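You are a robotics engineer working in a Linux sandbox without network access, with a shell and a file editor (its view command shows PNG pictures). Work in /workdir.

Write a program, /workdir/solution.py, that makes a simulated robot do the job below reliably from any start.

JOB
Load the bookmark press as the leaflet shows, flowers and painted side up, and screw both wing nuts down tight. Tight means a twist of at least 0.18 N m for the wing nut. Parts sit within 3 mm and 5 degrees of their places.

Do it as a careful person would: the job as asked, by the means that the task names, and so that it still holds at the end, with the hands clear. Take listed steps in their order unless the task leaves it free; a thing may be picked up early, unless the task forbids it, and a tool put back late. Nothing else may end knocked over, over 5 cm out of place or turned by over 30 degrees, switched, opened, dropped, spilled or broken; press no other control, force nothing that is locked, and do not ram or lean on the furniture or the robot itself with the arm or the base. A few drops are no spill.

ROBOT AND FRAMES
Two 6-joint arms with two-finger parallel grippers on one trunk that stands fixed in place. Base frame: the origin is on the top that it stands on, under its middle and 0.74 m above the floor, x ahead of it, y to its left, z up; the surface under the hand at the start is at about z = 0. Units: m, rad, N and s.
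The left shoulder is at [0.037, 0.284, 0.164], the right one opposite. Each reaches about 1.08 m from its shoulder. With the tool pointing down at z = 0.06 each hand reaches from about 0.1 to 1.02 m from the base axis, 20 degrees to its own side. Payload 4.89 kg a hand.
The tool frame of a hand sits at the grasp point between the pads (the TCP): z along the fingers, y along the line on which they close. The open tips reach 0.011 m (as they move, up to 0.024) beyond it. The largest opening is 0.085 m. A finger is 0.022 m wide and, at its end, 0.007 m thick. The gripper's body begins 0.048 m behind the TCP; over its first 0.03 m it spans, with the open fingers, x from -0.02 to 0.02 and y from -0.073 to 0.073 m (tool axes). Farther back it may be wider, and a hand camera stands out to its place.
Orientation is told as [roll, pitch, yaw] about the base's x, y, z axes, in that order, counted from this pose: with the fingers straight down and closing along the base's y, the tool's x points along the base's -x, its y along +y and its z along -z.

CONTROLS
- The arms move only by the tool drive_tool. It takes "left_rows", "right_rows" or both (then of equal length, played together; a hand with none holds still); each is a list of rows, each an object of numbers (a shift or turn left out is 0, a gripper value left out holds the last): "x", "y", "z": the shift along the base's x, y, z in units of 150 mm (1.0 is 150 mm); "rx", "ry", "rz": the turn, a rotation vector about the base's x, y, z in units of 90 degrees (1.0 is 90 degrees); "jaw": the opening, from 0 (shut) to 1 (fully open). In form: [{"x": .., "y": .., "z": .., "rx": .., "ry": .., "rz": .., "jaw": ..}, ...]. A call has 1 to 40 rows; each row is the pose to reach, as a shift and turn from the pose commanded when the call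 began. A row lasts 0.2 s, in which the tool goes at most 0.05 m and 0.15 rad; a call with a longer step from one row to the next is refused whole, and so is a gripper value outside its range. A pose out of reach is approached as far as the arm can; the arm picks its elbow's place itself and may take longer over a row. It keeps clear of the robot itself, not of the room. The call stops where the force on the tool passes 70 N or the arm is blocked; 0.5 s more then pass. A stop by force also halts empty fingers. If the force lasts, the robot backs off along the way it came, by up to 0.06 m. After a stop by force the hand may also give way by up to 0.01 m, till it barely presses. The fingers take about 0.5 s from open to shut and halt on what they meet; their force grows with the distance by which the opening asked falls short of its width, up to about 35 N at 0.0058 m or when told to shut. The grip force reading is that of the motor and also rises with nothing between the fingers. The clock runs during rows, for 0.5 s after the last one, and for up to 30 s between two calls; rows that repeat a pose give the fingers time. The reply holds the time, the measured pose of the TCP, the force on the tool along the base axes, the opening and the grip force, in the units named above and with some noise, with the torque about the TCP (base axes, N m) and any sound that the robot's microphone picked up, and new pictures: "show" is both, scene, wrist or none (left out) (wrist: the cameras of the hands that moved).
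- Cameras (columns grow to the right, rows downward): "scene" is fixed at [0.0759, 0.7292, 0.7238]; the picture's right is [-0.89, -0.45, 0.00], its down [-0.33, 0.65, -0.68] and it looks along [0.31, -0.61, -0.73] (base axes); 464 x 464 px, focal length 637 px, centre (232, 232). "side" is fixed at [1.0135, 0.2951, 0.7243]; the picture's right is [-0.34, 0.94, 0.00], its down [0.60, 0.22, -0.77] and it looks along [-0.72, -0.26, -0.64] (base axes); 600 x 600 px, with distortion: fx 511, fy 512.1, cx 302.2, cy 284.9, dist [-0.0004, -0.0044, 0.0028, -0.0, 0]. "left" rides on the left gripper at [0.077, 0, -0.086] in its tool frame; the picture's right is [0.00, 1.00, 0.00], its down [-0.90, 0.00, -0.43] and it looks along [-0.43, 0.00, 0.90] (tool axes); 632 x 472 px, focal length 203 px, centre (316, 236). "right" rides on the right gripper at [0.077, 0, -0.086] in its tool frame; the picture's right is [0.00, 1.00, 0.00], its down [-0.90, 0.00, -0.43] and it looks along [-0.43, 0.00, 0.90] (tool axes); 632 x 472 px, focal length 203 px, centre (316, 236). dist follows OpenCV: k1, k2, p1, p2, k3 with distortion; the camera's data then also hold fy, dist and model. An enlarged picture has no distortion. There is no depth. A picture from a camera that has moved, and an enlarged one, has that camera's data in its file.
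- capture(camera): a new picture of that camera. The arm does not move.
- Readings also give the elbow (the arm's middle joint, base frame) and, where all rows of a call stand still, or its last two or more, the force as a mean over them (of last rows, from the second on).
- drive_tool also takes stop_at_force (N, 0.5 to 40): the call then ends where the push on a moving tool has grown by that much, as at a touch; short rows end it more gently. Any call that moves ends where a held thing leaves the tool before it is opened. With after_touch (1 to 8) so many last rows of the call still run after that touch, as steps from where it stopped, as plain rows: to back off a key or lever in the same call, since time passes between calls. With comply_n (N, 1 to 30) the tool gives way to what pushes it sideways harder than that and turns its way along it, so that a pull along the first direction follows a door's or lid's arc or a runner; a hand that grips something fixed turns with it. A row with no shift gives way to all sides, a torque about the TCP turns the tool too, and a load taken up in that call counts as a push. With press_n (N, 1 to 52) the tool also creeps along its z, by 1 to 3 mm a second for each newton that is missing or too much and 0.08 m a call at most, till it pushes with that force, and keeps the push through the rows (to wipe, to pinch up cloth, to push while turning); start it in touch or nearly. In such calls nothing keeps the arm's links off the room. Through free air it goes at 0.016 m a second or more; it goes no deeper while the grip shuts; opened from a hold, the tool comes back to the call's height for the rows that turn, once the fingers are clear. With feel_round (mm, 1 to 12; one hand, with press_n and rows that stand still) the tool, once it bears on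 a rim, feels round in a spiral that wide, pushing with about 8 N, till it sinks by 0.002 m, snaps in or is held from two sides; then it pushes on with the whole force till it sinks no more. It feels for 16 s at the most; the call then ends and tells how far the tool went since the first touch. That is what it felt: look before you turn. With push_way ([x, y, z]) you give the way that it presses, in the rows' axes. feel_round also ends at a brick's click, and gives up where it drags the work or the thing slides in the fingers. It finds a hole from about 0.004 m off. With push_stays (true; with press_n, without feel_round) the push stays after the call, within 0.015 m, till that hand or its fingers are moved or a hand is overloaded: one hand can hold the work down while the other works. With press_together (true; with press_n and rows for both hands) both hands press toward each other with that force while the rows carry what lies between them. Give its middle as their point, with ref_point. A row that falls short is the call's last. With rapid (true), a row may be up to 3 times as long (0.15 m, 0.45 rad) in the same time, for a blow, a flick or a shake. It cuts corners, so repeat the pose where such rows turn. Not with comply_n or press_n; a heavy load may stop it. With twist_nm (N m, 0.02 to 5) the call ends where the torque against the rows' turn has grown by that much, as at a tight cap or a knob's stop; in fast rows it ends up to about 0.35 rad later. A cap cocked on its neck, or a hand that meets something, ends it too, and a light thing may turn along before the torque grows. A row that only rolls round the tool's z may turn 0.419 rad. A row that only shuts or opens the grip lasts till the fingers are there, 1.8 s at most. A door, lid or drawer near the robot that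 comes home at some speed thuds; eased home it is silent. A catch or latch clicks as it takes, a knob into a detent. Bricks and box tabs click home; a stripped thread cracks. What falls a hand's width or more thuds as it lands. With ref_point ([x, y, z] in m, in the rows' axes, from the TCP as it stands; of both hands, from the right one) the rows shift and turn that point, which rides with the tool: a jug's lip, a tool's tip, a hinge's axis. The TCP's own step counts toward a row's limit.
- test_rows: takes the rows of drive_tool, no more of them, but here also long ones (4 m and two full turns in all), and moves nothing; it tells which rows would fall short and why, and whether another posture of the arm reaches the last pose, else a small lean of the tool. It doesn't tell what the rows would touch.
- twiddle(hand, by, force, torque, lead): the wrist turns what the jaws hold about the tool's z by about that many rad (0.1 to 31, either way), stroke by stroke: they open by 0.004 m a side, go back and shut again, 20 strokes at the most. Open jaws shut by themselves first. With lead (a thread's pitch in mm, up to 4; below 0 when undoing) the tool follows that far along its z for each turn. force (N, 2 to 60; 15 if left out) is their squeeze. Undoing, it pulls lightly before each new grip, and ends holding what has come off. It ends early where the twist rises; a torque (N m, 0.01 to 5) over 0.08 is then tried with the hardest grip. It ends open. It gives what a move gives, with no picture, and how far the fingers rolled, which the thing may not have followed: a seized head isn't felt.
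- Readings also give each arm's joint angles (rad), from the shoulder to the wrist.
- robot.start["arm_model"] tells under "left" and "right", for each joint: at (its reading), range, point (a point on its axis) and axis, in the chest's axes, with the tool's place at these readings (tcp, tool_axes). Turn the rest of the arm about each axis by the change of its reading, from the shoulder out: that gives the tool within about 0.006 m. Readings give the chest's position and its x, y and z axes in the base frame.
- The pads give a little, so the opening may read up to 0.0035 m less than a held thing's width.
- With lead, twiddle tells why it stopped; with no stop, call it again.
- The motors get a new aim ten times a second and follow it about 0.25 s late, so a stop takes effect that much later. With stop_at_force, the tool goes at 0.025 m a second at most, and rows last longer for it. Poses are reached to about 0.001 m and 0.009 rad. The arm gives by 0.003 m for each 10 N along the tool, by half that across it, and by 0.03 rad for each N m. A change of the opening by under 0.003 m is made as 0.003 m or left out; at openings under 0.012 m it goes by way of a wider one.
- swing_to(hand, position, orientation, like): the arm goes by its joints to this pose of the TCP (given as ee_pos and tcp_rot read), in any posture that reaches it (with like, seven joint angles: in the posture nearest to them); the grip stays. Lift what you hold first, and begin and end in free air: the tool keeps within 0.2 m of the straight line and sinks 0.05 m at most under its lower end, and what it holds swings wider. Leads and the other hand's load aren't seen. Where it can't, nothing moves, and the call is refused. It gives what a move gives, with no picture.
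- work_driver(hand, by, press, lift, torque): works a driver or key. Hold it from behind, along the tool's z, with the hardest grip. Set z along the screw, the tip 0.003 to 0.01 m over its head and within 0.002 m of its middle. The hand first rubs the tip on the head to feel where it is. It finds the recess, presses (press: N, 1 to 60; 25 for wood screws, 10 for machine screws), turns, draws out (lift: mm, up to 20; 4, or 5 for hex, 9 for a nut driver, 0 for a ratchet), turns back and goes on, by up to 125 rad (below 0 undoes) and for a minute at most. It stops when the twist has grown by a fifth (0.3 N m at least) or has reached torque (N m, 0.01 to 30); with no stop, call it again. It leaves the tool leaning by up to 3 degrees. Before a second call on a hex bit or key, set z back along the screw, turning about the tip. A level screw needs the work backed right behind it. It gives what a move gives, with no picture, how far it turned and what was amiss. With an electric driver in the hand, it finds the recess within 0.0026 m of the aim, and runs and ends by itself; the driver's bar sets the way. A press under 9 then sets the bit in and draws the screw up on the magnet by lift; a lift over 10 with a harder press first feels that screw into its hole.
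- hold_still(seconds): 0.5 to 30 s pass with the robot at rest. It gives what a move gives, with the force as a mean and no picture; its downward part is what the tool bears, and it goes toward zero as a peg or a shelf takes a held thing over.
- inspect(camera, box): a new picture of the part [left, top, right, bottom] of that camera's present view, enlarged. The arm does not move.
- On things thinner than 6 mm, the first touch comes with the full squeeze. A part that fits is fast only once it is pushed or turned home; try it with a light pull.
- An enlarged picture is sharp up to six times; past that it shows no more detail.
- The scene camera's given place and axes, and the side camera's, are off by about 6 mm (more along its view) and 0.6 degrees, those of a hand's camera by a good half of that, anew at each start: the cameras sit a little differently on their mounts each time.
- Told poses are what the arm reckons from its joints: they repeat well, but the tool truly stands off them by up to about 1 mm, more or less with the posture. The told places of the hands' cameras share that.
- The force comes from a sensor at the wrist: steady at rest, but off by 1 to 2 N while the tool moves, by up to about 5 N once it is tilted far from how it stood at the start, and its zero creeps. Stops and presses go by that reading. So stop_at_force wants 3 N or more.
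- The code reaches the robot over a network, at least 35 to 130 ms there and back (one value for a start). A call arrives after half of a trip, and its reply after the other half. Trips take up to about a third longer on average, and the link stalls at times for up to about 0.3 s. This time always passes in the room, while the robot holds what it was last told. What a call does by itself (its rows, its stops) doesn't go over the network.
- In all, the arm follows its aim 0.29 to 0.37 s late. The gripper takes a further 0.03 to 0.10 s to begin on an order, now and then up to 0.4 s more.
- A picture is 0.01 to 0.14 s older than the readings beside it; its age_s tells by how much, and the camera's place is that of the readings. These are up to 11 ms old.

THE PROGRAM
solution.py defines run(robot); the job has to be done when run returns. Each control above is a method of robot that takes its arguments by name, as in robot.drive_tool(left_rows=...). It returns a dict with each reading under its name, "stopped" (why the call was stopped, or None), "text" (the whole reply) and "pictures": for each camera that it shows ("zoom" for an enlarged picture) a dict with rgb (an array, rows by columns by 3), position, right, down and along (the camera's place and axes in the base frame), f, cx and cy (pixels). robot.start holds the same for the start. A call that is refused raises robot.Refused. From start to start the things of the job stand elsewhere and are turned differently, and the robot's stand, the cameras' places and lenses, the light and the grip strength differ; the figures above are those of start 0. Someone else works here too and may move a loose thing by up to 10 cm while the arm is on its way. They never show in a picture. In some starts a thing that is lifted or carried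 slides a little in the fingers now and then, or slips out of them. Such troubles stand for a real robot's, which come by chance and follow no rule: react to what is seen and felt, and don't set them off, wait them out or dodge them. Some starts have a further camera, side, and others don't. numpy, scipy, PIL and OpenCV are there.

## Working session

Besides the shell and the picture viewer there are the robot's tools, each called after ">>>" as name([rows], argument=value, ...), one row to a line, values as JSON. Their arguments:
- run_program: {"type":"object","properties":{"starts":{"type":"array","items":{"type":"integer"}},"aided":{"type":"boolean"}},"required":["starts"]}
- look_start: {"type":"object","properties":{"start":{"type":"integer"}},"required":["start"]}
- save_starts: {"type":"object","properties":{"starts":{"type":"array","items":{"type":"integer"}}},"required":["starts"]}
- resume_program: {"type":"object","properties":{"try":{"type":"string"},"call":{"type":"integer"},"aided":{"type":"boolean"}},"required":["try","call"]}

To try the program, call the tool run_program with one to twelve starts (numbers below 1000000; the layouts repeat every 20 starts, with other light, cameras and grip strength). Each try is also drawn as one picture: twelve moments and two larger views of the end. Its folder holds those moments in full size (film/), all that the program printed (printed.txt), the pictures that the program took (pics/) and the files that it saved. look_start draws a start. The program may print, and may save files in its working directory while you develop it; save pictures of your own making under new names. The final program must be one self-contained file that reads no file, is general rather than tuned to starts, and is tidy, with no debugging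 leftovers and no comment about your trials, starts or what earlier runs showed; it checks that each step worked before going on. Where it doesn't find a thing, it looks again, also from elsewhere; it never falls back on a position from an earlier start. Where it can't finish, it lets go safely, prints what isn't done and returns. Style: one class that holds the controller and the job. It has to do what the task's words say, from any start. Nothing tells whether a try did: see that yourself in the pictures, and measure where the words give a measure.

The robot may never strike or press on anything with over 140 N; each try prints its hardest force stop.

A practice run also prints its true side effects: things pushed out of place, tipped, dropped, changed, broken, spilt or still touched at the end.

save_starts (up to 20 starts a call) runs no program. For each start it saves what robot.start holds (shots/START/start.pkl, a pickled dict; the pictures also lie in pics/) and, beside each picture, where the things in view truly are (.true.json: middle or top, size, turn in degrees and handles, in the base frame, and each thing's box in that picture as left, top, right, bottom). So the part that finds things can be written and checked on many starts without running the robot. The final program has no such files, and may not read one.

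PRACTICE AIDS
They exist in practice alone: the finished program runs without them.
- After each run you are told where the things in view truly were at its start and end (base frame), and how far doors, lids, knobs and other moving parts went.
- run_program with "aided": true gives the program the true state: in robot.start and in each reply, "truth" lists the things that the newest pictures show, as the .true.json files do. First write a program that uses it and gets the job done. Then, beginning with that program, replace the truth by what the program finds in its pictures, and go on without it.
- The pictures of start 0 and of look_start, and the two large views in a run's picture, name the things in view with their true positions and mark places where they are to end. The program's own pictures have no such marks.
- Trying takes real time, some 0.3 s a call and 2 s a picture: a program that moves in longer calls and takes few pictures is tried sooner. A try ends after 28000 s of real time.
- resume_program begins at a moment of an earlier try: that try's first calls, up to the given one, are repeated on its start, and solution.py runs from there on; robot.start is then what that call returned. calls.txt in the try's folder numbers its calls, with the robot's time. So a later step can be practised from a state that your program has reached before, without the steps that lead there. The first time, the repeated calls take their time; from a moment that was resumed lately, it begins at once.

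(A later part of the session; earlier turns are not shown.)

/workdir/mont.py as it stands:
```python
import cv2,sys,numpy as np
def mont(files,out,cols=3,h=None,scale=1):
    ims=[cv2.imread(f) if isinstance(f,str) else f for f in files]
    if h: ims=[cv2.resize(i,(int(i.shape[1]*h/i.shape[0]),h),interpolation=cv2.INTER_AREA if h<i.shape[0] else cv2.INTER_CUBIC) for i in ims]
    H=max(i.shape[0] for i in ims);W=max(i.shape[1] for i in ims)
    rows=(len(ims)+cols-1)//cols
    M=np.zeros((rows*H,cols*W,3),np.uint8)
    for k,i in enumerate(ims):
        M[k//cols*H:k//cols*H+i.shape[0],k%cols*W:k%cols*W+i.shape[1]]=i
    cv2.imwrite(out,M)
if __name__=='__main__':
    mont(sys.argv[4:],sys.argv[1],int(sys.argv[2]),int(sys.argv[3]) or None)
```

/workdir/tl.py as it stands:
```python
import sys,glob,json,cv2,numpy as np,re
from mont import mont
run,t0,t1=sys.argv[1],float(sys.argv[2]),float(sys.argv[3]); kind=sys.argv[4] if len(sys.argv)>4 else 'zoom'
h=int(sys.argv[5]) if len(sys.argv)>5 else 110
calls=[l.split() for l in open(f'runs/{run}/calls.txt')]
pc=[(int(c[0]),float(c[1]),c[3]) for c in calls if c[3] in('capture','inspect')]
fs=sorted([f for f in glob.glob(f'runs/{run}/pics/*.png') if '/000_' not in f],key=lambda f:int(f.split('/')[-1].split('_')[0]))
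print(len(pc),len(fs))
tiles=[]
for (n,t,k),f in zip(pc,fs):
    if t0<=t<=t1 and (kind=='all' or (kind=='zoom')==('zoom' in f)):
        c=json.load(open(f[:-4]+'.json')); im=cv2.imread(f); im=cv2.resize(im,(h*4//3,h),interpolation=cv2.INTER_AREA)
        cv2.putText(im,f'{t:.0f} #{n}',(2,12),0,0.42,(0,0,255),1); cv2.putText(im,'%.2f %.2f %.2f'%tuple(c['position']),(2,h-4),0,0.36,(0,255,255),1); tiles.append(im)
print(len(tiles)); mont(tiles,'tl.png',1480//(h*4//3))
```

>>> run_program(starts=[610,611,612,613,614,615,616,617,618,619])

```text
start 610: the program ran to its end; ended at 1028 s after 741 calls; force stops 0; side effects: none; picture: runs/054_start610/film.png
truly, at the start (base frame, m): bookmark press base middle [0.354, 0.027, 0.031], turned -56.0 degrees; corrugated card middle [0.316, 0.258, 0.021], turned -11.0 degrees; pansy blotter middle [0.383, -0.304, 0.022], turned 3.0 degrees; corrugated card middle [0.378, -0.22, 0.021], turned 3.0 degrees; daisy blotter middle [0.349, 0.423, 0.022], turned -11.0 degrees; corrugated card middle [0.333, 0.34, 0.021], turned -11.0 degrees; painted press board middle [0.373, -0.136, 0.025], turned 3.0 degrees; wing nut middle [0.266, 0.159, 0.007], turned -109.0 degrees; wing nut middle [0.164, -0.162, 0.007], turned 48.0 degrees; bookmark press leaflet middle [0.612, 0.075, 0.133], turned -89.0 degrees; blotter rest board middle [0.345, -0.222, 0.01], turned -87.0 degrees; brush washer plug middle [0.824, 0.2, 0.06], turned 90.0 degrees; card rest board middle [0.3, 0.347, 0.01], turned -101.0 degrees; brush washer cord middle [0.863, 0.195, 0.009]; bud vase middle [0.85, 0.0, 0.067], turned 0.0 degrees; lid rest board middle [0.555, 0.15, -0.164], turned -90.0 degrees
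truly, at the end (base frame, m): bookmark press base middle [0.355, 0.028, 0.031], turned -56.0 degrees; corrugated card middle [0.354, 0.028, 0.04], turned -56.0 degrees; pansy blotter middle [0.355, 0.027, 0.026], turned -56.0 degrees; corrugated card middle [0.355, 0.027, 0.022], turned -56.0 degrees; daisy blotter middle [0.354, 0.028, 0.035], turned -56.0 degrees; corrugated card middle [0.355, 0.028, 0.031], turned -56.0 degrees; painted press board middle [0.355, 0.028, 0.048], turned -56.0 degrees; wing nut middle [0.311, 0.092, 0.063], turned -47.0 degrees; wing nut middle [0.399, -0.037, 0.063], turned -48.0 degrees
The press is loaded and both wing nuts are tight.

start 611: the program ran to its end; ended at 1181 s after 844 calls; force stops 0; side effects: none; picture: runs/054_start611/film.png
truly, at the start (base frame, m): bookmark press base middle [0.329, -0.005, 0.031], turned -142.0 degrees; corrugated card middle [0.328, 0.192, 0.021], turned -2.0 degrees; pansy blotter middle [0.376, -0.353, 0.022], turned 11.0 degrees; corrugated card middle [0.36, -0.27, 0.021], turned 11.0 degrees; daisy blotter middle [0.335, 0.36, 0.022], turned -2.0 degrees; corrugated card middle [0.332, 0.276, 0.021], turned -2.0 degrees; painted press board middle [0.345, -0.188, 0.025], turned 11.0 degrees; wing nut middle [0.461, 0.115, 0.007], turned -151.0 degrees; wing nut middle [0.231, -0.36, 0.016], turned 126.0 degrees; bookmark press leaflet middle [0.607, 0.0, 0.133], turned -90.0 degrees; blotter rest board middle [0.328, -0.276, 0.01], turned -79.0 degrees; card rest board middle [0.299, 0.278, 0.01], turned -92.0 degrees; bud vase middle [0.85, -0.05, 0.067], turned 0.0 degrees
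truly, at the end (base frame, m): bookmark press base middle [0.329, -0.003, 0.031], turned -144.0 degrees; corrugated card middle [0.329, -0.003, 0.031], turned 36.0 degrees; pansy blotter middle [0.33, -0.002, 0.026], turned 36.0 degrees; corrugated card middle [0.329, -0.002, 0.022], turned 36.0 degrees; daisy blotter middle [0.329, -0.003, 0.035], turned 36.0 degrees; corrugated card middle [0.329, -0.003, 0.04], turned 36.0 degrees; painted press board middle [0.33, -0.002, 0.048], turned 36.0 degrees; wing nut middle [0.393, 0.043, 0.063], turned 130.0 degrees; wing nut middle [0.266, -0.048, 0.063], turned -40.0 degrees
The press is loaded and both wing nuts are tight.

start 612: the program ran to its end; ended at 1394 s after 593 calls; force stops 0; side effects: none; picture: runs/054_start612/film.png
truly, at the start (base frame, m): bookmark press base middle [0.363, 0.03, 0.031], turned -86.0 degrees; corrugated card middle [0.347, 0.245, 0.021], turned 12.0 degrees; pansy blotter middle [0.388, -0.319, 0.022], turned 0.0 degrees; corrugated card middle [0.388, -0.235, 0.021], turned 0.0 degrees; daisy blotter middle [0.312, 0.409, 0.022], turned 12.0 degrees; corrugated card middle [0.329, 0.327, 0.021], turned 12.0 degrees; painted press board middle [0.388, -0.151, 0.025], turned 0.0 degrees; wing nut middle [0.256, 0.118, 0.007], turned 113.0 degrees; wing nut middle [0.194, -0.157, 0.007], turned 83.0 degrees; bookmark press leaflet middle [0.609, 0.078, 0.133], turned -89.0 degrees; card rest board middle [0.297, 0.32, 0.01], turned -78.0 degrees; bud vase middle [0.85, 0.0, 0.067], turned 0.0 degrees; blotter rest board middle [0.355, -0.235, 0.01], turned -90.0 degrees; brush washer cord middle [0.863, 0.195, 0.009]; pencil sharpener crank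 middle [0.937, -0.21, 0.119], turned to -0.0 degrees (shut 0.0, open 360.0)
truly, at the end (base frame, m): bookmark press base middle [0.363, 0.03, 0.031], turned -86.0 degrees; corrugated card middle [0.362, 0.029, 0.031], turned -86.0 degrees; pansy blotter middle [0.363, 0.03, 0.026], turned -86.0 degrees; corrugated card middle [0.362, 0.03, 0.022], turned -86.0 degrees; daisy blotter middle [0.363, 0.029, 0.035], turned -86.0 degrees; corrugated card middle [0.37, 0.032, 0.06], turned -87.0 degrees; painted press board middle [0.388, -0.151, 0.025], turned 0.0 degrees; wing nut middle [0.256, 0.118, 0.007], turned 113.0 degrees; wing nut middle [0.194, -0.157, 0.007], turned 83.0 degrees
truly, parts that move: pencil sharpener crank turns from 0 (shut) to 360 (open) degrees: -0 at the start, -0 to -0 on the way, -0 at the end
Stopped: the left hand does not hold its part.
Not done: lay the card, lay the painted board, screw a wing nut tight, screw a wing nut tight.

start 613: the program ran to its end; ended at 1303 s after 911 calls; force stops 0; side effects: none; picture: runs/054_start613/film.png
truly, at the start (base frame, m): bookmark press base middle [0.332, 0.079, 0.031], turned -82.0 degrees; corrugated card middle [0.376, 0.26, 0.021], turned -1.0 degrees; pansy blotter middle [0.363, -0.317, 0.022], turned 20.0 degrees; corrugated card middle [0.334, -0.238, 0.021], turned 20.0 degrees; daisy blotter middle [0.378, 0.428, 0.022], turned -1.0 degrees; corrugated card middle [0.377, 0.344, 0.021], turned -1.0 degrees; painted press board middle [0.306, -0.159, 0.025], turned 20.0 degrees; wing nut middle [0.172, 0.196, 0.007], turned 88.0 degrees; wing nut middle [0.239, -0.349, 0.016], turned 21.0 degrees; bookmark press leaflet middle [0.611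, 0.044, 0.133], turned -90.0 degrees; brush washer plug middle [0.824, 0.2, 0.06], turned 90.0 degrees; pencil sharpener crank middle [0.937, -0.21, 0.119], turned to -0.0 degrees (shut 0.0, open 360.0); card rest board middle [0.344, 0.344, 0.01], turned -91.0 degrees; bud vase middle [0.85, 0.0, 0.067], turned 0.0 degrees
truly, at the end (base frame, m): bookmark press base middle [0.334, 0.077, 0.031], turned -83.0 degrees; corrugated card middle [0.334, 0.078, 0.031], turned -84.0 degrees; pansy blotter middle [0.334, 0.077, 0.026], turned -83.0 degrees; corrugated card middle [0.334, 0.077, 0.022], turned -83.0 degrees; daisy blotter middle [0.333, 0.076, 0.035], turned -83.0 degrees; corrugated card middle [0.333, 0.077, 0.04], turned -83.0 degrees; painted press board middle [0.333, 0.077, 0.048], turned -83.0 degrees; wing nut middle [0.325, 0.154, 0.063], turned -46.0 degrees; wing nut middle [0.343, -0.001, 0.063], turned 138.0 degrees; card rest board middle [0.344, 0.344, 0.01], turned -91.0 degrees
truly, parts that move: pencil sharpener crank turns from 0 (shut) to 360 (open) degrees: -0 at the start, -0 to -0 on the way, -0 at the end
The press is loaded and both wing nuts are tight.

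start 614: the program ran to its end; ended at 1650 s after 1362 calls; force stops 0; side effects: none; picture: runs/054_start614/film.png
truly, at the start (base frame, m): bookmark press base middle [0.275, -0.003, 0.031], turned 23.0 degrees; corrugated card middle [0.323, 0.201, 0.021], turned -4.0 degrees; pansy blotter middle [0.329, -0.387, 0.022], turned 5.0 degrees; corrugated card middle [0.321, -0.304, 0.021], turned 5.0 degrees; daisy blotter middle [0.335, 0.369, 0.022], turned -4.0 degrees; corrugated card middle [0.329, 0.285, 0.021], turned -4.0 degrees; painted press board middle [0.314, -0.22, 0.025], turned 5.0 degrees; wing nut middle [0.195, 0.397, 0.016], turned 29.0 degrees; bookmark press leaflet middle [0.565, -0.002, 0.133], turned -92.0 degrees; pencil sharpener crank middle [0.887, -0.26, 0.119], turned to -0.0 degrees (shut 0.0, open 360.0); brush washer plug middle [0.774, 0.15, 0.06], turned 90.0 degrees; pencil sharpener shavings tray middle [0.826, -0.26, 0.021], slid to 0.0 (shut 0.0, open 0.055); brush washer cord middle [0.813, 0.145, 0.009]; card rest board middle [0.296, 0.287, 0.01], turned -94.0 degrees; bud vase middle [0.8, -0.05, 0.067], turned 0.0 degrees; brush washer bowl middle [0.91, 0.152, 0.083], turned 90.0 degrees
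truly, at the end (base frame, m): bookmark press base middle [0.276, -0.005, 0.031], turned 20.0 degrees; corrugated card middle [0.275, -0.005, 0.031], turned 20.0 degrees; pansy blotter middle [0.275, -0.005, 0.026], turned 20.0 degrees; corrugated card middle [0.275, -0.005, 0.022], turned 20.0 degrees; daisy blotter middle [0.275, -0.005, 0.035], turned 20.0 degrees; corrugated card middle [0.275, -0.005, 0.04], turned 20.0 degrees; painted press board middle [0.275, -0.005, 0.048], turned 20.0 degrees; wing nut middle [0.349, 0.022, 0.063], turned -47.0 degrees; wing nut middle [0.202, -0.032, 0.063], turned 129.0 degrees
truly, parts that move: pencil sharpener crank turns from 0 (shut) to 360 (open) degrees: -0 at the start, -0 to -0 on the way, -0 at the end; pencil sharpener shavings tray slides from 0 (shut) to 55 (open) mm: 0 at the start, 0 to 0 on the way, 0 at the end
The press is loaded and both wing nuts are tight.

start 615: the program ran to its end; ended at 1456 s after 1036 calls; force stops 0; side effects: none; picture: runs/054_start615/film.png
truly, at the start (base frame, m): bookmark press base middle [0.273, 0.019, 0.031], turned 37.0 degrees; corrugated card middle [0.371, 0.247, 0.021], turned 2.0 degrees; pansy blotter middle [0.368, -0.319, 0.022], turned 4.0 degrees; corrugated card middle [0.362, -0.235, 0.021], turned 4.0 degrees; daisy blotter middle [0.365, 0.415, 0.022], turned 2.0 degrees; corrugated card middle [0.368, 0.331, 0.021], turned 2.0 degrees; painted press board middle [0.357, -0.152, 0.025], turned 4.0 degrees; wing nut middle [0.423, 0.473, 0.007], turned -22.0 degrees; wing nut middle [0.213, -0.34, 0.016], turned -10.0 degrees; bookmark press leaflet middle [0.597, 0.019, 0.133], turned -91.0 degrees; blotter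 rest board middle [0.329, -0.238, 0.01], turned -86.0 degrees; brush washer plug middle [0.824, 0.2, 0.06], turned 90.0 degrees; card rest board middle [0.335, 0.33, 0.01], turned -88.0 degrees; bud vase middle [0.85, 0.0, 0.067], turned 0.0 degrees; pencil sharpener crank middle [0.937, -0.21, 0.119], turned to -0.0 degrees (shut 0.0, open 360.0)
truly, at the end (base frame, m): bookmark press base middle [0.273, 0.018, 0.031], turned 36.0 degrees; corrugated card middle [0.272, 0.018, 0.031], turned 36.0 degrees; pansy blotter middle [0.272, 0.018, 0.026], turned 36.0 degrees; corrugated card middle [0.272, 0.018, 0.022], turned 36.0 degrees; daisy blotter middle [0.273, 0.017, 0.035], turned 36.0 degrees; corrugated card middle [0.272, 0.018, 0.04], turned 37.0 degrees; painted press board middle [0.272, 0.018, 0.048], turned 36.0 degrees; wing nut middle [0.21, -0.029, 0.063], turned 134.0 degrees; wing nut middle [0.335, 0.064, 0.063], turned 133.0 degrees; card rest board middle [0.335, 0.33, 0.01], turned -88.0 degrees
truly, parts that move: pencil sharpener crank turns from 0 (shut) to 360 (open) degrees: -0 at the start, -0 to -0 on the way, -0 at the end
The press is loaded and both wing nuts are tight.

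start 616: the program ran to its end; ended at 1065 s after 886 calls; force stops 0; side effects: none; picture: runs/054_start616/film.png
truly, at the start (base frame, m): bookmark press base middle [0.294, 0.111, 0.031], turned 143.0 degrees; corrugated card middle [0.305, 0.299, 0.021], turned -4.0 degrees; pansy blotter middle [0.324, -0.263, 0.022], turned 14.0 degrees; corrugated card middle [0.305, -0.181, 0.021], turned 14.0 degrees; daisy blotter middle [0.318, 0.467, 0.022], turned -4.0 degrees; corrugated card middle [0.311, 0.383, 0.021], turned -4.0 degrees; painted press board middle [0.285, -0.1, 0.025], turned 14.0 degrees; wing nut middle [0.168, 0.342, 0.016], turned -74.0 degrees; wing nut middle [0.111, -0.112, 0.016], turned -52.0 degrees; brush washer plug middle [0.774, 0.25, 0.06], turned 90.0 degrees; bookmark press leaflet middle [0.567, 0.098, 0.133], turned -91.0 degrees; brush washer cord middle [0.813, 0.245, 0.009]; brush washer bowl middle [0.91, 0.252, 0.083], turned 90.0 degrees; brush washer scrub mat middle [0.91, 0.25, 0.057], turned to -0.0 degrees (shut 0.0, open 360.0); blotter rest board middle [0.272, -0.189, 0.01], turned -76.0 degrees; pencil sharpener crank middle [0.887, -0.16, 0.119], turned to -0.0 degrees (shut 0.0, open 360.0)
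truly, at the end (base frame, m): bookmark press base middle [0.295, 0.111, 0.031], turned 142.0 degrees; corrugated card middle [0.295, 0.111, 0.04], turned -37.0 degrees; pansy blotter middle [0.295, 0.11, 0.026], turned -38.0 degrees; corrugated card middle [0.296, 0.112, 0.022], turned -38.0 degrees; daisy blotter middle [0.296, 0.111, 0.035], turned -38.0 degrees; corrugated card middle [0.296, 0.11, 0.031], turned -38.0 degrees; painted press board middle [0.296, 0.11, 0.048], turned -38.0 degrees; wing nut middle [0.234, 0.158, 0.063], turned -46.0 degrees; wing nut middle [0.357, 0.063, 0.063], turned -44.0 degrees
truly, parts that move: brush washer scrub mat turns from 0 (shut) to 360 (open) degrees: -0 at the start, -0 to -0 on the way, -0 at the end; pencil sharpener crank turns from 0 (shut) to 360 (open) degrees: -0 at the start, -0 to -0 on the way, -0 at the end
The press is loaded and both wing nuts are tight.

start 617: the program ran to its end; ended at 1294 s after 929 calls; force stops 0; side effects: none; picture: runs/054_start617/film.png
truly, at the start (base frame, m): bookmark press base middle [0.355, 0.067, 0.031], turned -75.0 degrees; corrugated card middle [0.349, 0.272, 0.021], turned 3.0 degrees; pansy blotter middle [0.323, -0.308, 0.022], turned -4.0 degrees; corrugated card middle [0.329, -0.224, 0.021], turned -4.0 degrees; daisy blotter middle [0.34, 0.44, 0.022], turned 3.0 degrees; corrugated card middle [0.345, 0.356, 0.021], turned 3.0 degrees; painted press board middle [0.335, -0.14, 0.025], turned -4.0 degrees; wing nut middle [0.246, 0.078, 0.007], turned 12.0 degrees; wing nut middle [0.164, -0.041, 0.007], turned 6.0 degrees; brush washer plug middle [0.824, 0.2, 0.06], turned 90.0 degrees; pencil sharpener crank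 middle [0.937, -0.21, 0.119], turned to -0.0 degrees (shut 0.0, open 360.0); paint palette middle [0.9, 0.43, 0.006], turned 12.0 degrees; brush washer cord middle [0.863, 0.195, 0.009]; bookmark press leaflet middle [0.609, 0.025, 0.133], turned -91.0 degrees; brush washer bowl middle [0.96, 0.202, 0.083], turned 90.0 degrees; brush washer scrub mat middle [0.96, 0.2, 0.057], turned to -0.0 degrees (shut 0.0, open 360.0)
truly, at the end (base frame, m): bookmark press base middle [0.358, 0.067, 0.031], turned -77.0 degrees; corrugated card middle [0.357, 0.066, 0.04], turned -77.0 degrees; pansy blotter middle [0.357, 0.066, 0.026], turned -77.0 degrees; corrugated card middle [0.359, 0.066, 0.022], turned -77.0 degrees; daisy blotter middle [0.358, 0.067, 0.035], turned -77.0 degrees; corrugated card middle [0.358, 0.067, 0.031], turned -77.0 degrees; painted press board middle [0.358, 0.066, 0.048], turned -77.0 degrees; wing nut middle [0.34, 0.143, 0.063], turned 130.0 degrees; wing nut middle [0.376, -0.009, 0.063], turned 130.0 degrees
truly, parts that move: pencil sharpener crank turns from 0 (shut) to 360 (open) degrees: -0 at the start, -0 to -0 on the way, -0 at the end; brush washer scrub mat turns from 0 (shut) to 360 (open) degrees: -0 at the start, -0 to -0 on the way, -0 at the end
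The press is loaded and both wing nuts are tight.

start 618: the program ran to its end; ended at 1489 s after 985 calls; force stops 0; side effects: none; picture: runs/054_start618/film.png
truly, at the start (base frame, m): bookmark press base middle [0.317, 0.001, 0.031], turned 125.0 degrees; corrugated card middle [0.309, 0.182, 0.021], turned 5.0 degrees; pansy blotter middle [0.338, -0.369, 0.022], turned 0.0 degrees; corrugated card middle [0.338, -0.285, 0.021], turned 0.0 degrees; daisy blotter middle [0.293, 0.349, 0.022], turned 5.0 degrees; corrugated card middle [0.301, 0.265, 0.021], turned 5.0 degrees; painted press board middle [0.338, -0.201, 0.025], turned 0.0 degrees; wing nut middle [0.12, 0.19, 0.007], turned 161.0 degrees; wing nut middle [0.115, -0.17, 0.007], turned 121.0 degrees; bookmark press leaflet middle [0.565, -0.04, 0.133], turned -91.0 degrees; brush washer plug middle [0.774, 0.15, 0.06], turned 90.0 degrees; pencil sharpener crank middle [0.887, -0.26, 0.119], turned to -0.0 degrees (shut 0.0, open 360.0); bud vase middle [0.8, -0.05, 0.067], turned 0.0 degrees; brush washer cord middle [0.813, 0.145, 0.009]; blotter rest board middle [0.305, -0.285, 0.01], turned -90.0 degrees; brush washer bowl middle [0.91, 0.152, 0.083], turned 90.0 degrees
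truly, at the end (base frame, m): bookmark press base middle [0.319, 0.0, 0.031], turned 126.0 degrees; corrugated card middle [0.319, 0.0, 0.031], turned -54.0 degrees; pansy blotter middle [0.318, 0.0, 0.026], turned -54.0 degrees; corrugated card middle [0.319, 0.001, 0.022], turned -54.0 degrees; daisy blotter middle [0.319, 0.0, 0.035], turned -54.0 degrees; corrugated card middle [0.318, 0.001, 0.04], turned -54.0 degrees; painted press board middle [0.319, 0.0, 0.048], turned -55.0 degrees; wing nut middle [0.273, 0.064, 0.063], turned -42.0 degrees; wing nut middle [0.364, -0.063, 0.063], turned 135.0 degrees
truly, parts that move: pencil sharpener crank turns from 0 (shut) to 360 (open) degrees: -0 at the start, -0 to -0 on the way, -0 at the end
The press is loaded and both wing nuts are tight.

start 619: the program ran to its end; ended at 1050 s after 731 calls; force stops 0; side effects: none; picture: runs/054_start619/film.png
truly, at the start (base frame, m): bookmark press base middle [0.339, -0.045, 0.031], turned -64.0 degrees; corrugated card middle [0.374, 0.168, 0.021], turned 1.0 degrees; pansy blotter middle [0.384, -0.43, 0.022], turned -1.0 degrees; corrugated card middle [0.385, -0.346, 0.021], turned -1.0 degrees; daisy blotter middle [0.372, 0.336, 0.022], turned 1.0 degrees; corrugated card middle [0.373, 0.252, 0.021], turned 1.0 degrees; painted press board middle [0.386, -0.262, 0.025], turned -1.0 degrees; wing nut middle [0.181, 0.081, 0.007], turned 163.0 degrees; wing nut middle [0.374, -0.514, 0.007], turned 86.0 degrees; bookmark press leaflet middle [0.609, -0.011, 0.133], turned -91.0 degrees; blotter rest board middle [0.352, -0.346, 0.01], turned -91.0 degrees; bud vase middle [0.85, -0.1, 0.067], turned 0.0 degrees; card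 rest board middle [0.34, 0.252, 0.01], turned -89.0 degrees; paint tube middle [0.94, -0.11, 0.064], turned 90.0 degrees
truly, at the end (base frame, m): bookmark press base middle [0.34, -0.046, 0.031], turned -65.0 degrees; corrugated card middle [0.339, -0.046, 0.04], turned -64.0 degrees; pansy blotter middle [0.34, -0.045, 0.026], turned -65.0 degrees; corrugated card middle [0.339, -0.045, 0.022], turned -65.0 degrees; daisy blotter middle [0.339, -0.045, 0.035], turned -65.0 degrees; corrugated card middle [0.339, -0.045, 0.031], turned -65.0 degrees; painted press board middle [0.339, -0.045, 0.048], turned -65.0 degrees; wing nut middle [0.306, 0.025, 0.063], turned -51.0 degrees; wing nut middle [0.373, -0.116, 0.063], turned -45.0 degrees; blotter rest board middle [0.352, -0.346, 0.01], turned -91.0 degrees
The press is loaded and both wing nuts are tight.
```

View /workdir/runs/054_start612/film.png

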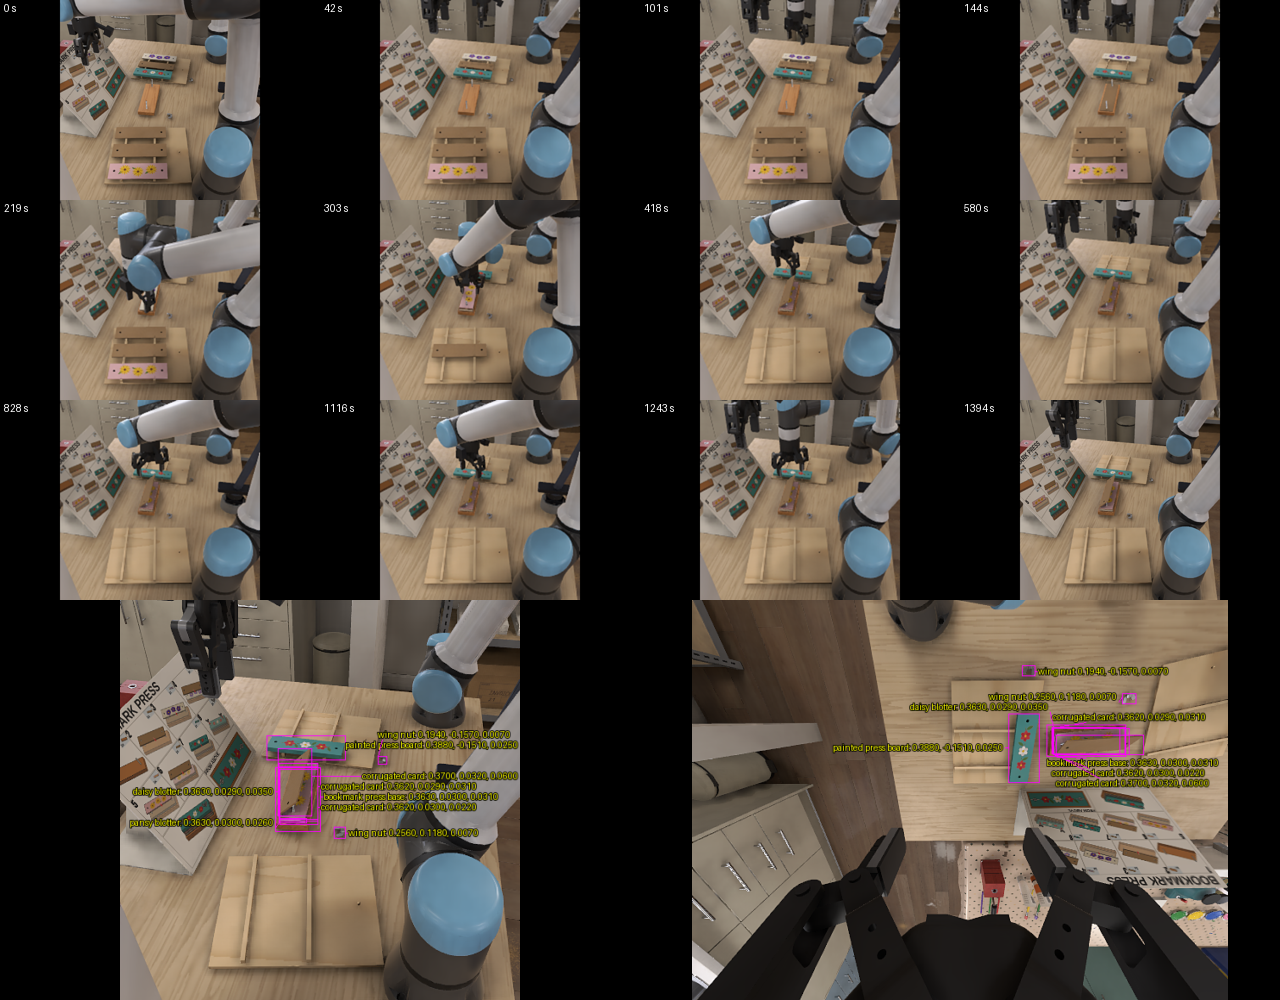

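```bash
cd /workdir && python3 tl.py 054_start612 300 760 all 135; sed -n 914,1054p core.py; sed -n 1136,1214p core.py
```

```text
157 157
44

    def levelled(self, views, kind, sheet, support):
        """The sheet's pose, made exactly level if it seems to lie flat on the table, a rest board or the rails."""
        heights = apply(sheet, grid((-0.095, 0.095), (-0.028, 0.028)))[:, 2]
        tops = np.array([0, BOARD_TOP, RAIL_TOP]) + THICKNESS[kind]
        top = tops[np.abs(tops - heights.min()).argmin()]
        if np.abs(heights - top).max() < 0.012:
            flat, flat_support = fit(views, self.shapes[kind], level(*sheet[:2, 3], top, heading(sheet)), FLAT, 0.003)
            if flat_support > support - 0.1 or np.abs(heights - top).max() < 0.0025:
                return flat
        return sheet

    def top_side(self, views, kind, sheet):
        """The sheet's pose with the flowers' side, if any, as its top; None if no view shows a side of such a sheet."""
        sides = sorted((sheet, turned_over(kind, sheet)), key=tilt)
        for side, other in (sides, sides[::-1]):
            face = apply(side, grid(np.linspace(-0.055, 0.055, 23), (-0.008, 0.008)))
            tints = [self.tints(view, face) for view in views if apply(inv(side), view["camera"][:3, 3])[2] > 0.01]
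            spreads = [norm(seen - TINT[kind], axis=1) for seen in tints if len(seen) > 20]
            if kind == "card" and any(np.mean(spread < 0.06) > 0.7 for spread in spreads):
                return sides[0]
            if kind != "card" and spreads:
                return side if any(np.mean(spread > 0.3) > 0.2 for spread in spreads) else other
        return None

    def trust(self, pose):
        """What a sighting counts for, given how often a part has seemed to lie there in vain."""
        return 0.8 ** sum(norm(pose[:3, 3] - decoy) < 0.025 for decoy in self.decoys)

    def spot_sheet(self, views, kind, place):
        """(pose, support) of the sheet of this kind that is nearest to a place, however it lies."""
        def possible(pose, support):
            afloat = room(apply(pose, self.shapes[kind]["edges"][:, 0]), [TABLE, *self.things()])
            face = self.top_side(views, kind, pose) if self.may_lie(pose) and afloat < 0.012 else None
            return face is not None and (support > 0.56 or tilt(face) < 75 * DEG)

        def distance(pose):
            return norm(pose[:2, 3] - place[:2])

        found = []
        for z, slope, bank in LIES:
            matches = self.any_way_round(views, kind, (*place[:2], z), 0.16, LOOSE, slope * DEG, bank * DEG)
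            found = distinct(found + [match for match in matches if possible(*match)])
            if any(support * self.trust(pose) > 0.62 and distance(pose) < 0.05 for pose, support in found):
                break
        found.sort(key=lambda match: distance(match[0]) - 0.3 * match[1] * self.trust(match[0]))
        for pose, support in found:
            sheet = self.top_side(views, kind, self.levelled(views, kind, pose, support))
            if sheet is not None:
                return sheet, support * self.trust(pose)
        return None, 0

    def find_sheet(self, kind):
        """The pose of the sheet in work, looked for where it was last and then all over the table."""
        around, sightings = [np.array([0.35, self.middle + y, 0]) for y in (0, 0.3, -0.3)], []
        for place in around if self.last_place is None else [self.last_place] + around:
            sightings.append(self.spot_sheet(list(self.look_twice(place)), kind, place))
            if sightings[-1][1] > 0.45:
                break
        sheet, _ = max(sightings, key=lambda sighting: sighting[1])
        if sheet is None:
            raise RuntimeError(f"the {kind} was not found")
        self.last_place = sheet[:3, 3]
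        return sheet

    def things(self):
        """The solids of the press, the rest boards and the sheets that still lie on them."""
        things = [(self.shapes["press"], shifted(self.press, UP * self.stack_top()))]
        things += [(self.shapes["rest board"], pose) for pose in self.boards.values()]
        things += [(self.shapes[kind], pose) for kind, poses in self.places.items() for pose in poses]
        return [solid for thing in things for solid in solids_at(*thing)]

    def clutter(self):
        return [TABLE, *self.stand, *self.things()]

    def pinches(self, kind, sheet):
        """Yield the pinches on a sheet's long edges that the hand has room for, those in its middle first.

        Each is the tool's pose in the sheet's frame, with the open tips level with its top, and the width to grip.
        """
        solids, bank = self.clutter(), np.arcsin(sheet[2, 1])
        slants = (0, bank) if 0.1 < abs(bank) < 0.55 else (0,)
        for along, slant, turn in itertools.product((0.008, 0.028, 0.055, 0.08), slants, (0, np.pi)):
            width = SHEET_WIDTH * np.cos(slant) + THICKNESS[kind] * abs(np.sin(slant))
            tool = frame([along * np.cos(turn), 0, -THICKNESS[kind] / 2], rot([-slant, 0, 0]) @ rot(UP * turn) @ DOWN)
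            edges = apply(inv(tool), grid([0], (-SHEET_WIDTH / 2, SHEET_WIDTH / 2)))
            tool = tool @ frame([0, 0, edges[:, 2].max() - finger_reach(width + SLACK)])
            if all(room(apply(sheet @ tool, gripper_points(width + SLACK) + depth * UP), solids) > -0.0005
                   for depth in (0.002, -0.015, -0.03, -0.045)):
                yield tool, width

    def strokes(self, kind, sheet):
        """(tool's pose, shift) of the free strokes that would move a sheet: to a pinch, or else into the open.

        A sheet that lies flat is drawn along by its face; one that leans is pushed by an end or its upper edge.
        """
        solids, lean, strokes = self.stand + self.things(), np.sign(sheet[2, 1]) * (abs(sheet[2, 1]) > 0.1), []
        face = apply(sheet, grid(np.linspace(-0.092, 0.092, 13), np.linspace(-0.025, 0.025, 5)))
        edges = (0, 180) if abs(sheet[2, 1]) > 0.72 else (0, 180, -90 * lean)
        for angle in np.array(edges if lean else range(0, 360, 30)) * DEG:
            way, tips, yaw = rot(UP * (heading(sheet) + angle))[:, 0], sheet[:3, 3], heading(sheet) + np.pi / 2
            if lean:
                edge = [-0.095 * np.cos(angle), -0.028 * np.sin(angle) - 0.008 * lean * np.cos(angle) ** 2, 0]
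                tips, yaw = apply(sheet, edge) - 0.015 * way - 0.002 * UP, heading(sheet) + angle
            tool, before = tool_at(tips + UP * finger_reach(0.012), yaw), None
            for far in np.arange(0, 0.125, 0.01):
                goal, moved = shifted(sheet, far * way), np.r_[face + UP * 0.002, apply(tool, gripper_points(0.012))]
                if room(moved + far * way, solids) < -0.001 or goal[0, 3] < min(0.21, sheet[0, 3]):
                    break
                along = next((abs(pinch[0, 3]) for pinch, _ in self.pinches(kind, goal)), None)
                if None not in (along, before):
                    strokes.append((far + 1.5 * max(along, before), tool, (far + 0.004) * way))
                elif far > 0.015:
                    spaces = [min(room(point[None] * [1, 1, 0], solids), 0.03) for point in face[::2] + far * way]
                    strokes.append((1 - np.mean(spaces), tool, (far + 0.004) * way))
                before = along
        return [stroke[1:] for stroke in sorted(strokes, key=lambda stroke: stroke[0])]

    def draw_clear(self, kind, sheet):
        """Move a sheet that the fingers cannot get at, with the first of the strokes that a hand can make."""
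        place, strokes = sheet[:3, 3], self.strokes(kind, sheet)[:35]
        for hand, (tool, shift), turn in itertools.product(self.hands_for(place), strokes, (0, np.pi)):
            tool = tool @ level(0, 0, 0, turn)
            self.choose(hand, place)
            path = self.plan(hand, shifted(tool, 0.03 * UP), tool, shifted(tool, shift), opening=0.012)
            if path:
                break
        else:
            self.decoys.append(place)
            raise RuntimeError(f"the {kind} is out of reach")
        self.grip(hand, 0.012)
        self.go(hand, path)
        touched = self.lower(hand, shifted(tool, -0.004 * UP))
        if abs(sheet[2, 1]) > 0.1:
            self.move(hand, shifted(self.pose(hand), 0.001 * touched * UP))
            self.follow(hand, between(self.pose(hand), shifted(self.pose(hand), shift), 0.003), stop_at_force=4)
        elif touched:
            stroke = [self.pose(hand)] * 4 + between(self.pose(hand), shifted(self.pose(hand), shift), 0.003)
            self.call("drive_tool", **{hand + "_rows": self.rows(stroke[0], stroke)}, press_n=4)
        self.last_place = place + shift / 2
        self.rise(hand, TRAVEL_Z)
        self.move(self.choose(taker), turned)

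    def see_held_sheet(self, view, kind, held):
        """The held sheet's pose in the tool's frame, measured anew. It is added to what blocks the view."""
        hand, shape = view["hand"], self.shapes[kind]
        self.check_grip(hand)
        tool, freedom = self.pose(hand), (0.005, 0.002, 0.003, 0.06, 0.05, 0.01)
        sheet, support = fit([view], shape, tool @ held, freedom)
        if support < 0.55:
            slides = itertools.product(np.arange(-0.03, 0.031, 0.005), (0, 0.004, -0.004), np.arange(-16, 17, 4) * DEG)
            sheet, support = max((fit([view], shape, tool @ held @ frame([x, 0, z], rot([0, pitch, 0])), freedom)
                                  for x, z, pitch in slides), key=lambda result: result[1])
        if support < 0.45:
            raise RuntimeError(f"the {kind} is not seen in the hand")
        zooms = [self.magnify(view, apply(sheet, [end * BOLT_X, 0, 0]), 0.07) for end in (-1, 1)]
        sheet = fit([view] + zooms, shape, sheet, freedom, 0.001)[0]
        view["solids"] = view["solids"] + solids_at(shape, sheet)
        return inv(tool) @ sheet

    def slip_on(self, hand, kind, held):
        """Bring the held sheet's holes down over both bolts and let go."""
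        def crosswise():
            yaw = heading(self.press) - np.copysign(np.pi / 2, heading(self.press))
            return tool_at(apply(level(*self.press[:2, 3], TRAVEL_Z, yaw), [0.03, 0, 0]), yaw)

        def tool_for(clearance):
            return shifted(self.press, UP * (BOLT_TOP + clearance + THICKNESS[kind])) @ inv(held)

        for attempt in range(4):
            heights = (0.1,) * (attempt > 1) + (0, 0, 0.1, 0, 0.18, 0)
            (rear, front), held = self.sight_bolts(hand, crosswise, (-1, 1),
                                                   lambda view: self.see_held_sheet(view, kind, held), heights)
            if abs(norm(front - rear) - 2 * BOLT_X) > 0.003:
                continue
            self.press = level(*(rear + front)[:2] / 2, 0, np.arctan2(*(front - rear)[1::-1]))
            self.travel(hand, tool_for(0.008))
            held = self.see_held_sheet(self.look(hand), kind, held)
            self.settle(hand, tool_for(0.003))
            self.lower(hand, tool_for(-0.008), 0.011, force=4)
            self.check_grip(hand)
            if self.pose(hand)[2, 3] < tool_for(-0.0055)[2, 3]:
                tips = apply(tool_for(0), finger_corners(SHEET_WIDTH))[:, 2].min()
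                self.lower(hand, tool_for(self.stack_top() + 0.0015 - min(tips, BOLT_TOP)), 0.002, force=6)
                if self.see_bolt(self.look(hand), -1) is not None:
                    self.release(hand)
                    return
        self.recheck_press(hand)
        raise RuntimeError(f"the {kind} did not go onto the bolts")

    def seated(self, kind):
        """Whether a sheet that was left at the press lies face up on the stack, with the bolts through it."""
        if self.last_place is None or norm(self.last_place[:2] - self.press[:2, 3]) > 0.05:
            return False
        hand = self.choose(self.active)
        self.travel(hand, tool_at(apply(self.press, [0.04, 0, 0.15]), heading(self.press)))
        view, top = self.look(hand), shifted(self.press, UP * (self.stack_top() + THICKNESS[kind]))
        corners = [grid(x * np.linspace(0.06, 0.088, 8), (y * 0.019, y * 0.023)) for x in (-1, 1) for y in (-1, 1)]
        face = self.top_side([view], kind, top)
        return (face is not None and face[2, 2] > 0 and all(self.coloured(view, kind, apply(top, c)) for c in corners)
                and all(self.see_bolt(view, end) is not None for end in (-1, 1)))

    def lay(self, kind):
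        """Bring the next sheet onto the stack. One that is not held as it should be is put back on the rails first."""
        if not self.seated(kind):
            sheet = self.find_sheet(kind)
            if abs(sheet[2, 1]) > 0.87 and self.take_by_faces(kind, sheet):
                raise RuntimeError(f"the {kind} has to be laid flat")
            hand, held = self.take_sheet(kind, min(sheet, turned_over(kind, sheet), key=tilt))
            if abs(held[0, 3]) > 0.03 or abs(held[2, 1]) > 0.08:
                raise RuntimeError(f"the {kind} has to be taken anew, squarely and in its middle")
            if sheet[2, 2] < 0:
                self.hand_over(hand, kind, held)
                raise RuntimeError(f"the {kind} has to be taken anew, face up")
            self.slip_on(hand, kind, held)
            if not self.seated(kind):
                raise RuntimeError(f"the {kind} does not lie on the stack")
        self.stack.append(kind)
        self.decoys = []
        self.shapes["press"] = press_shape(self.stack_top())
```

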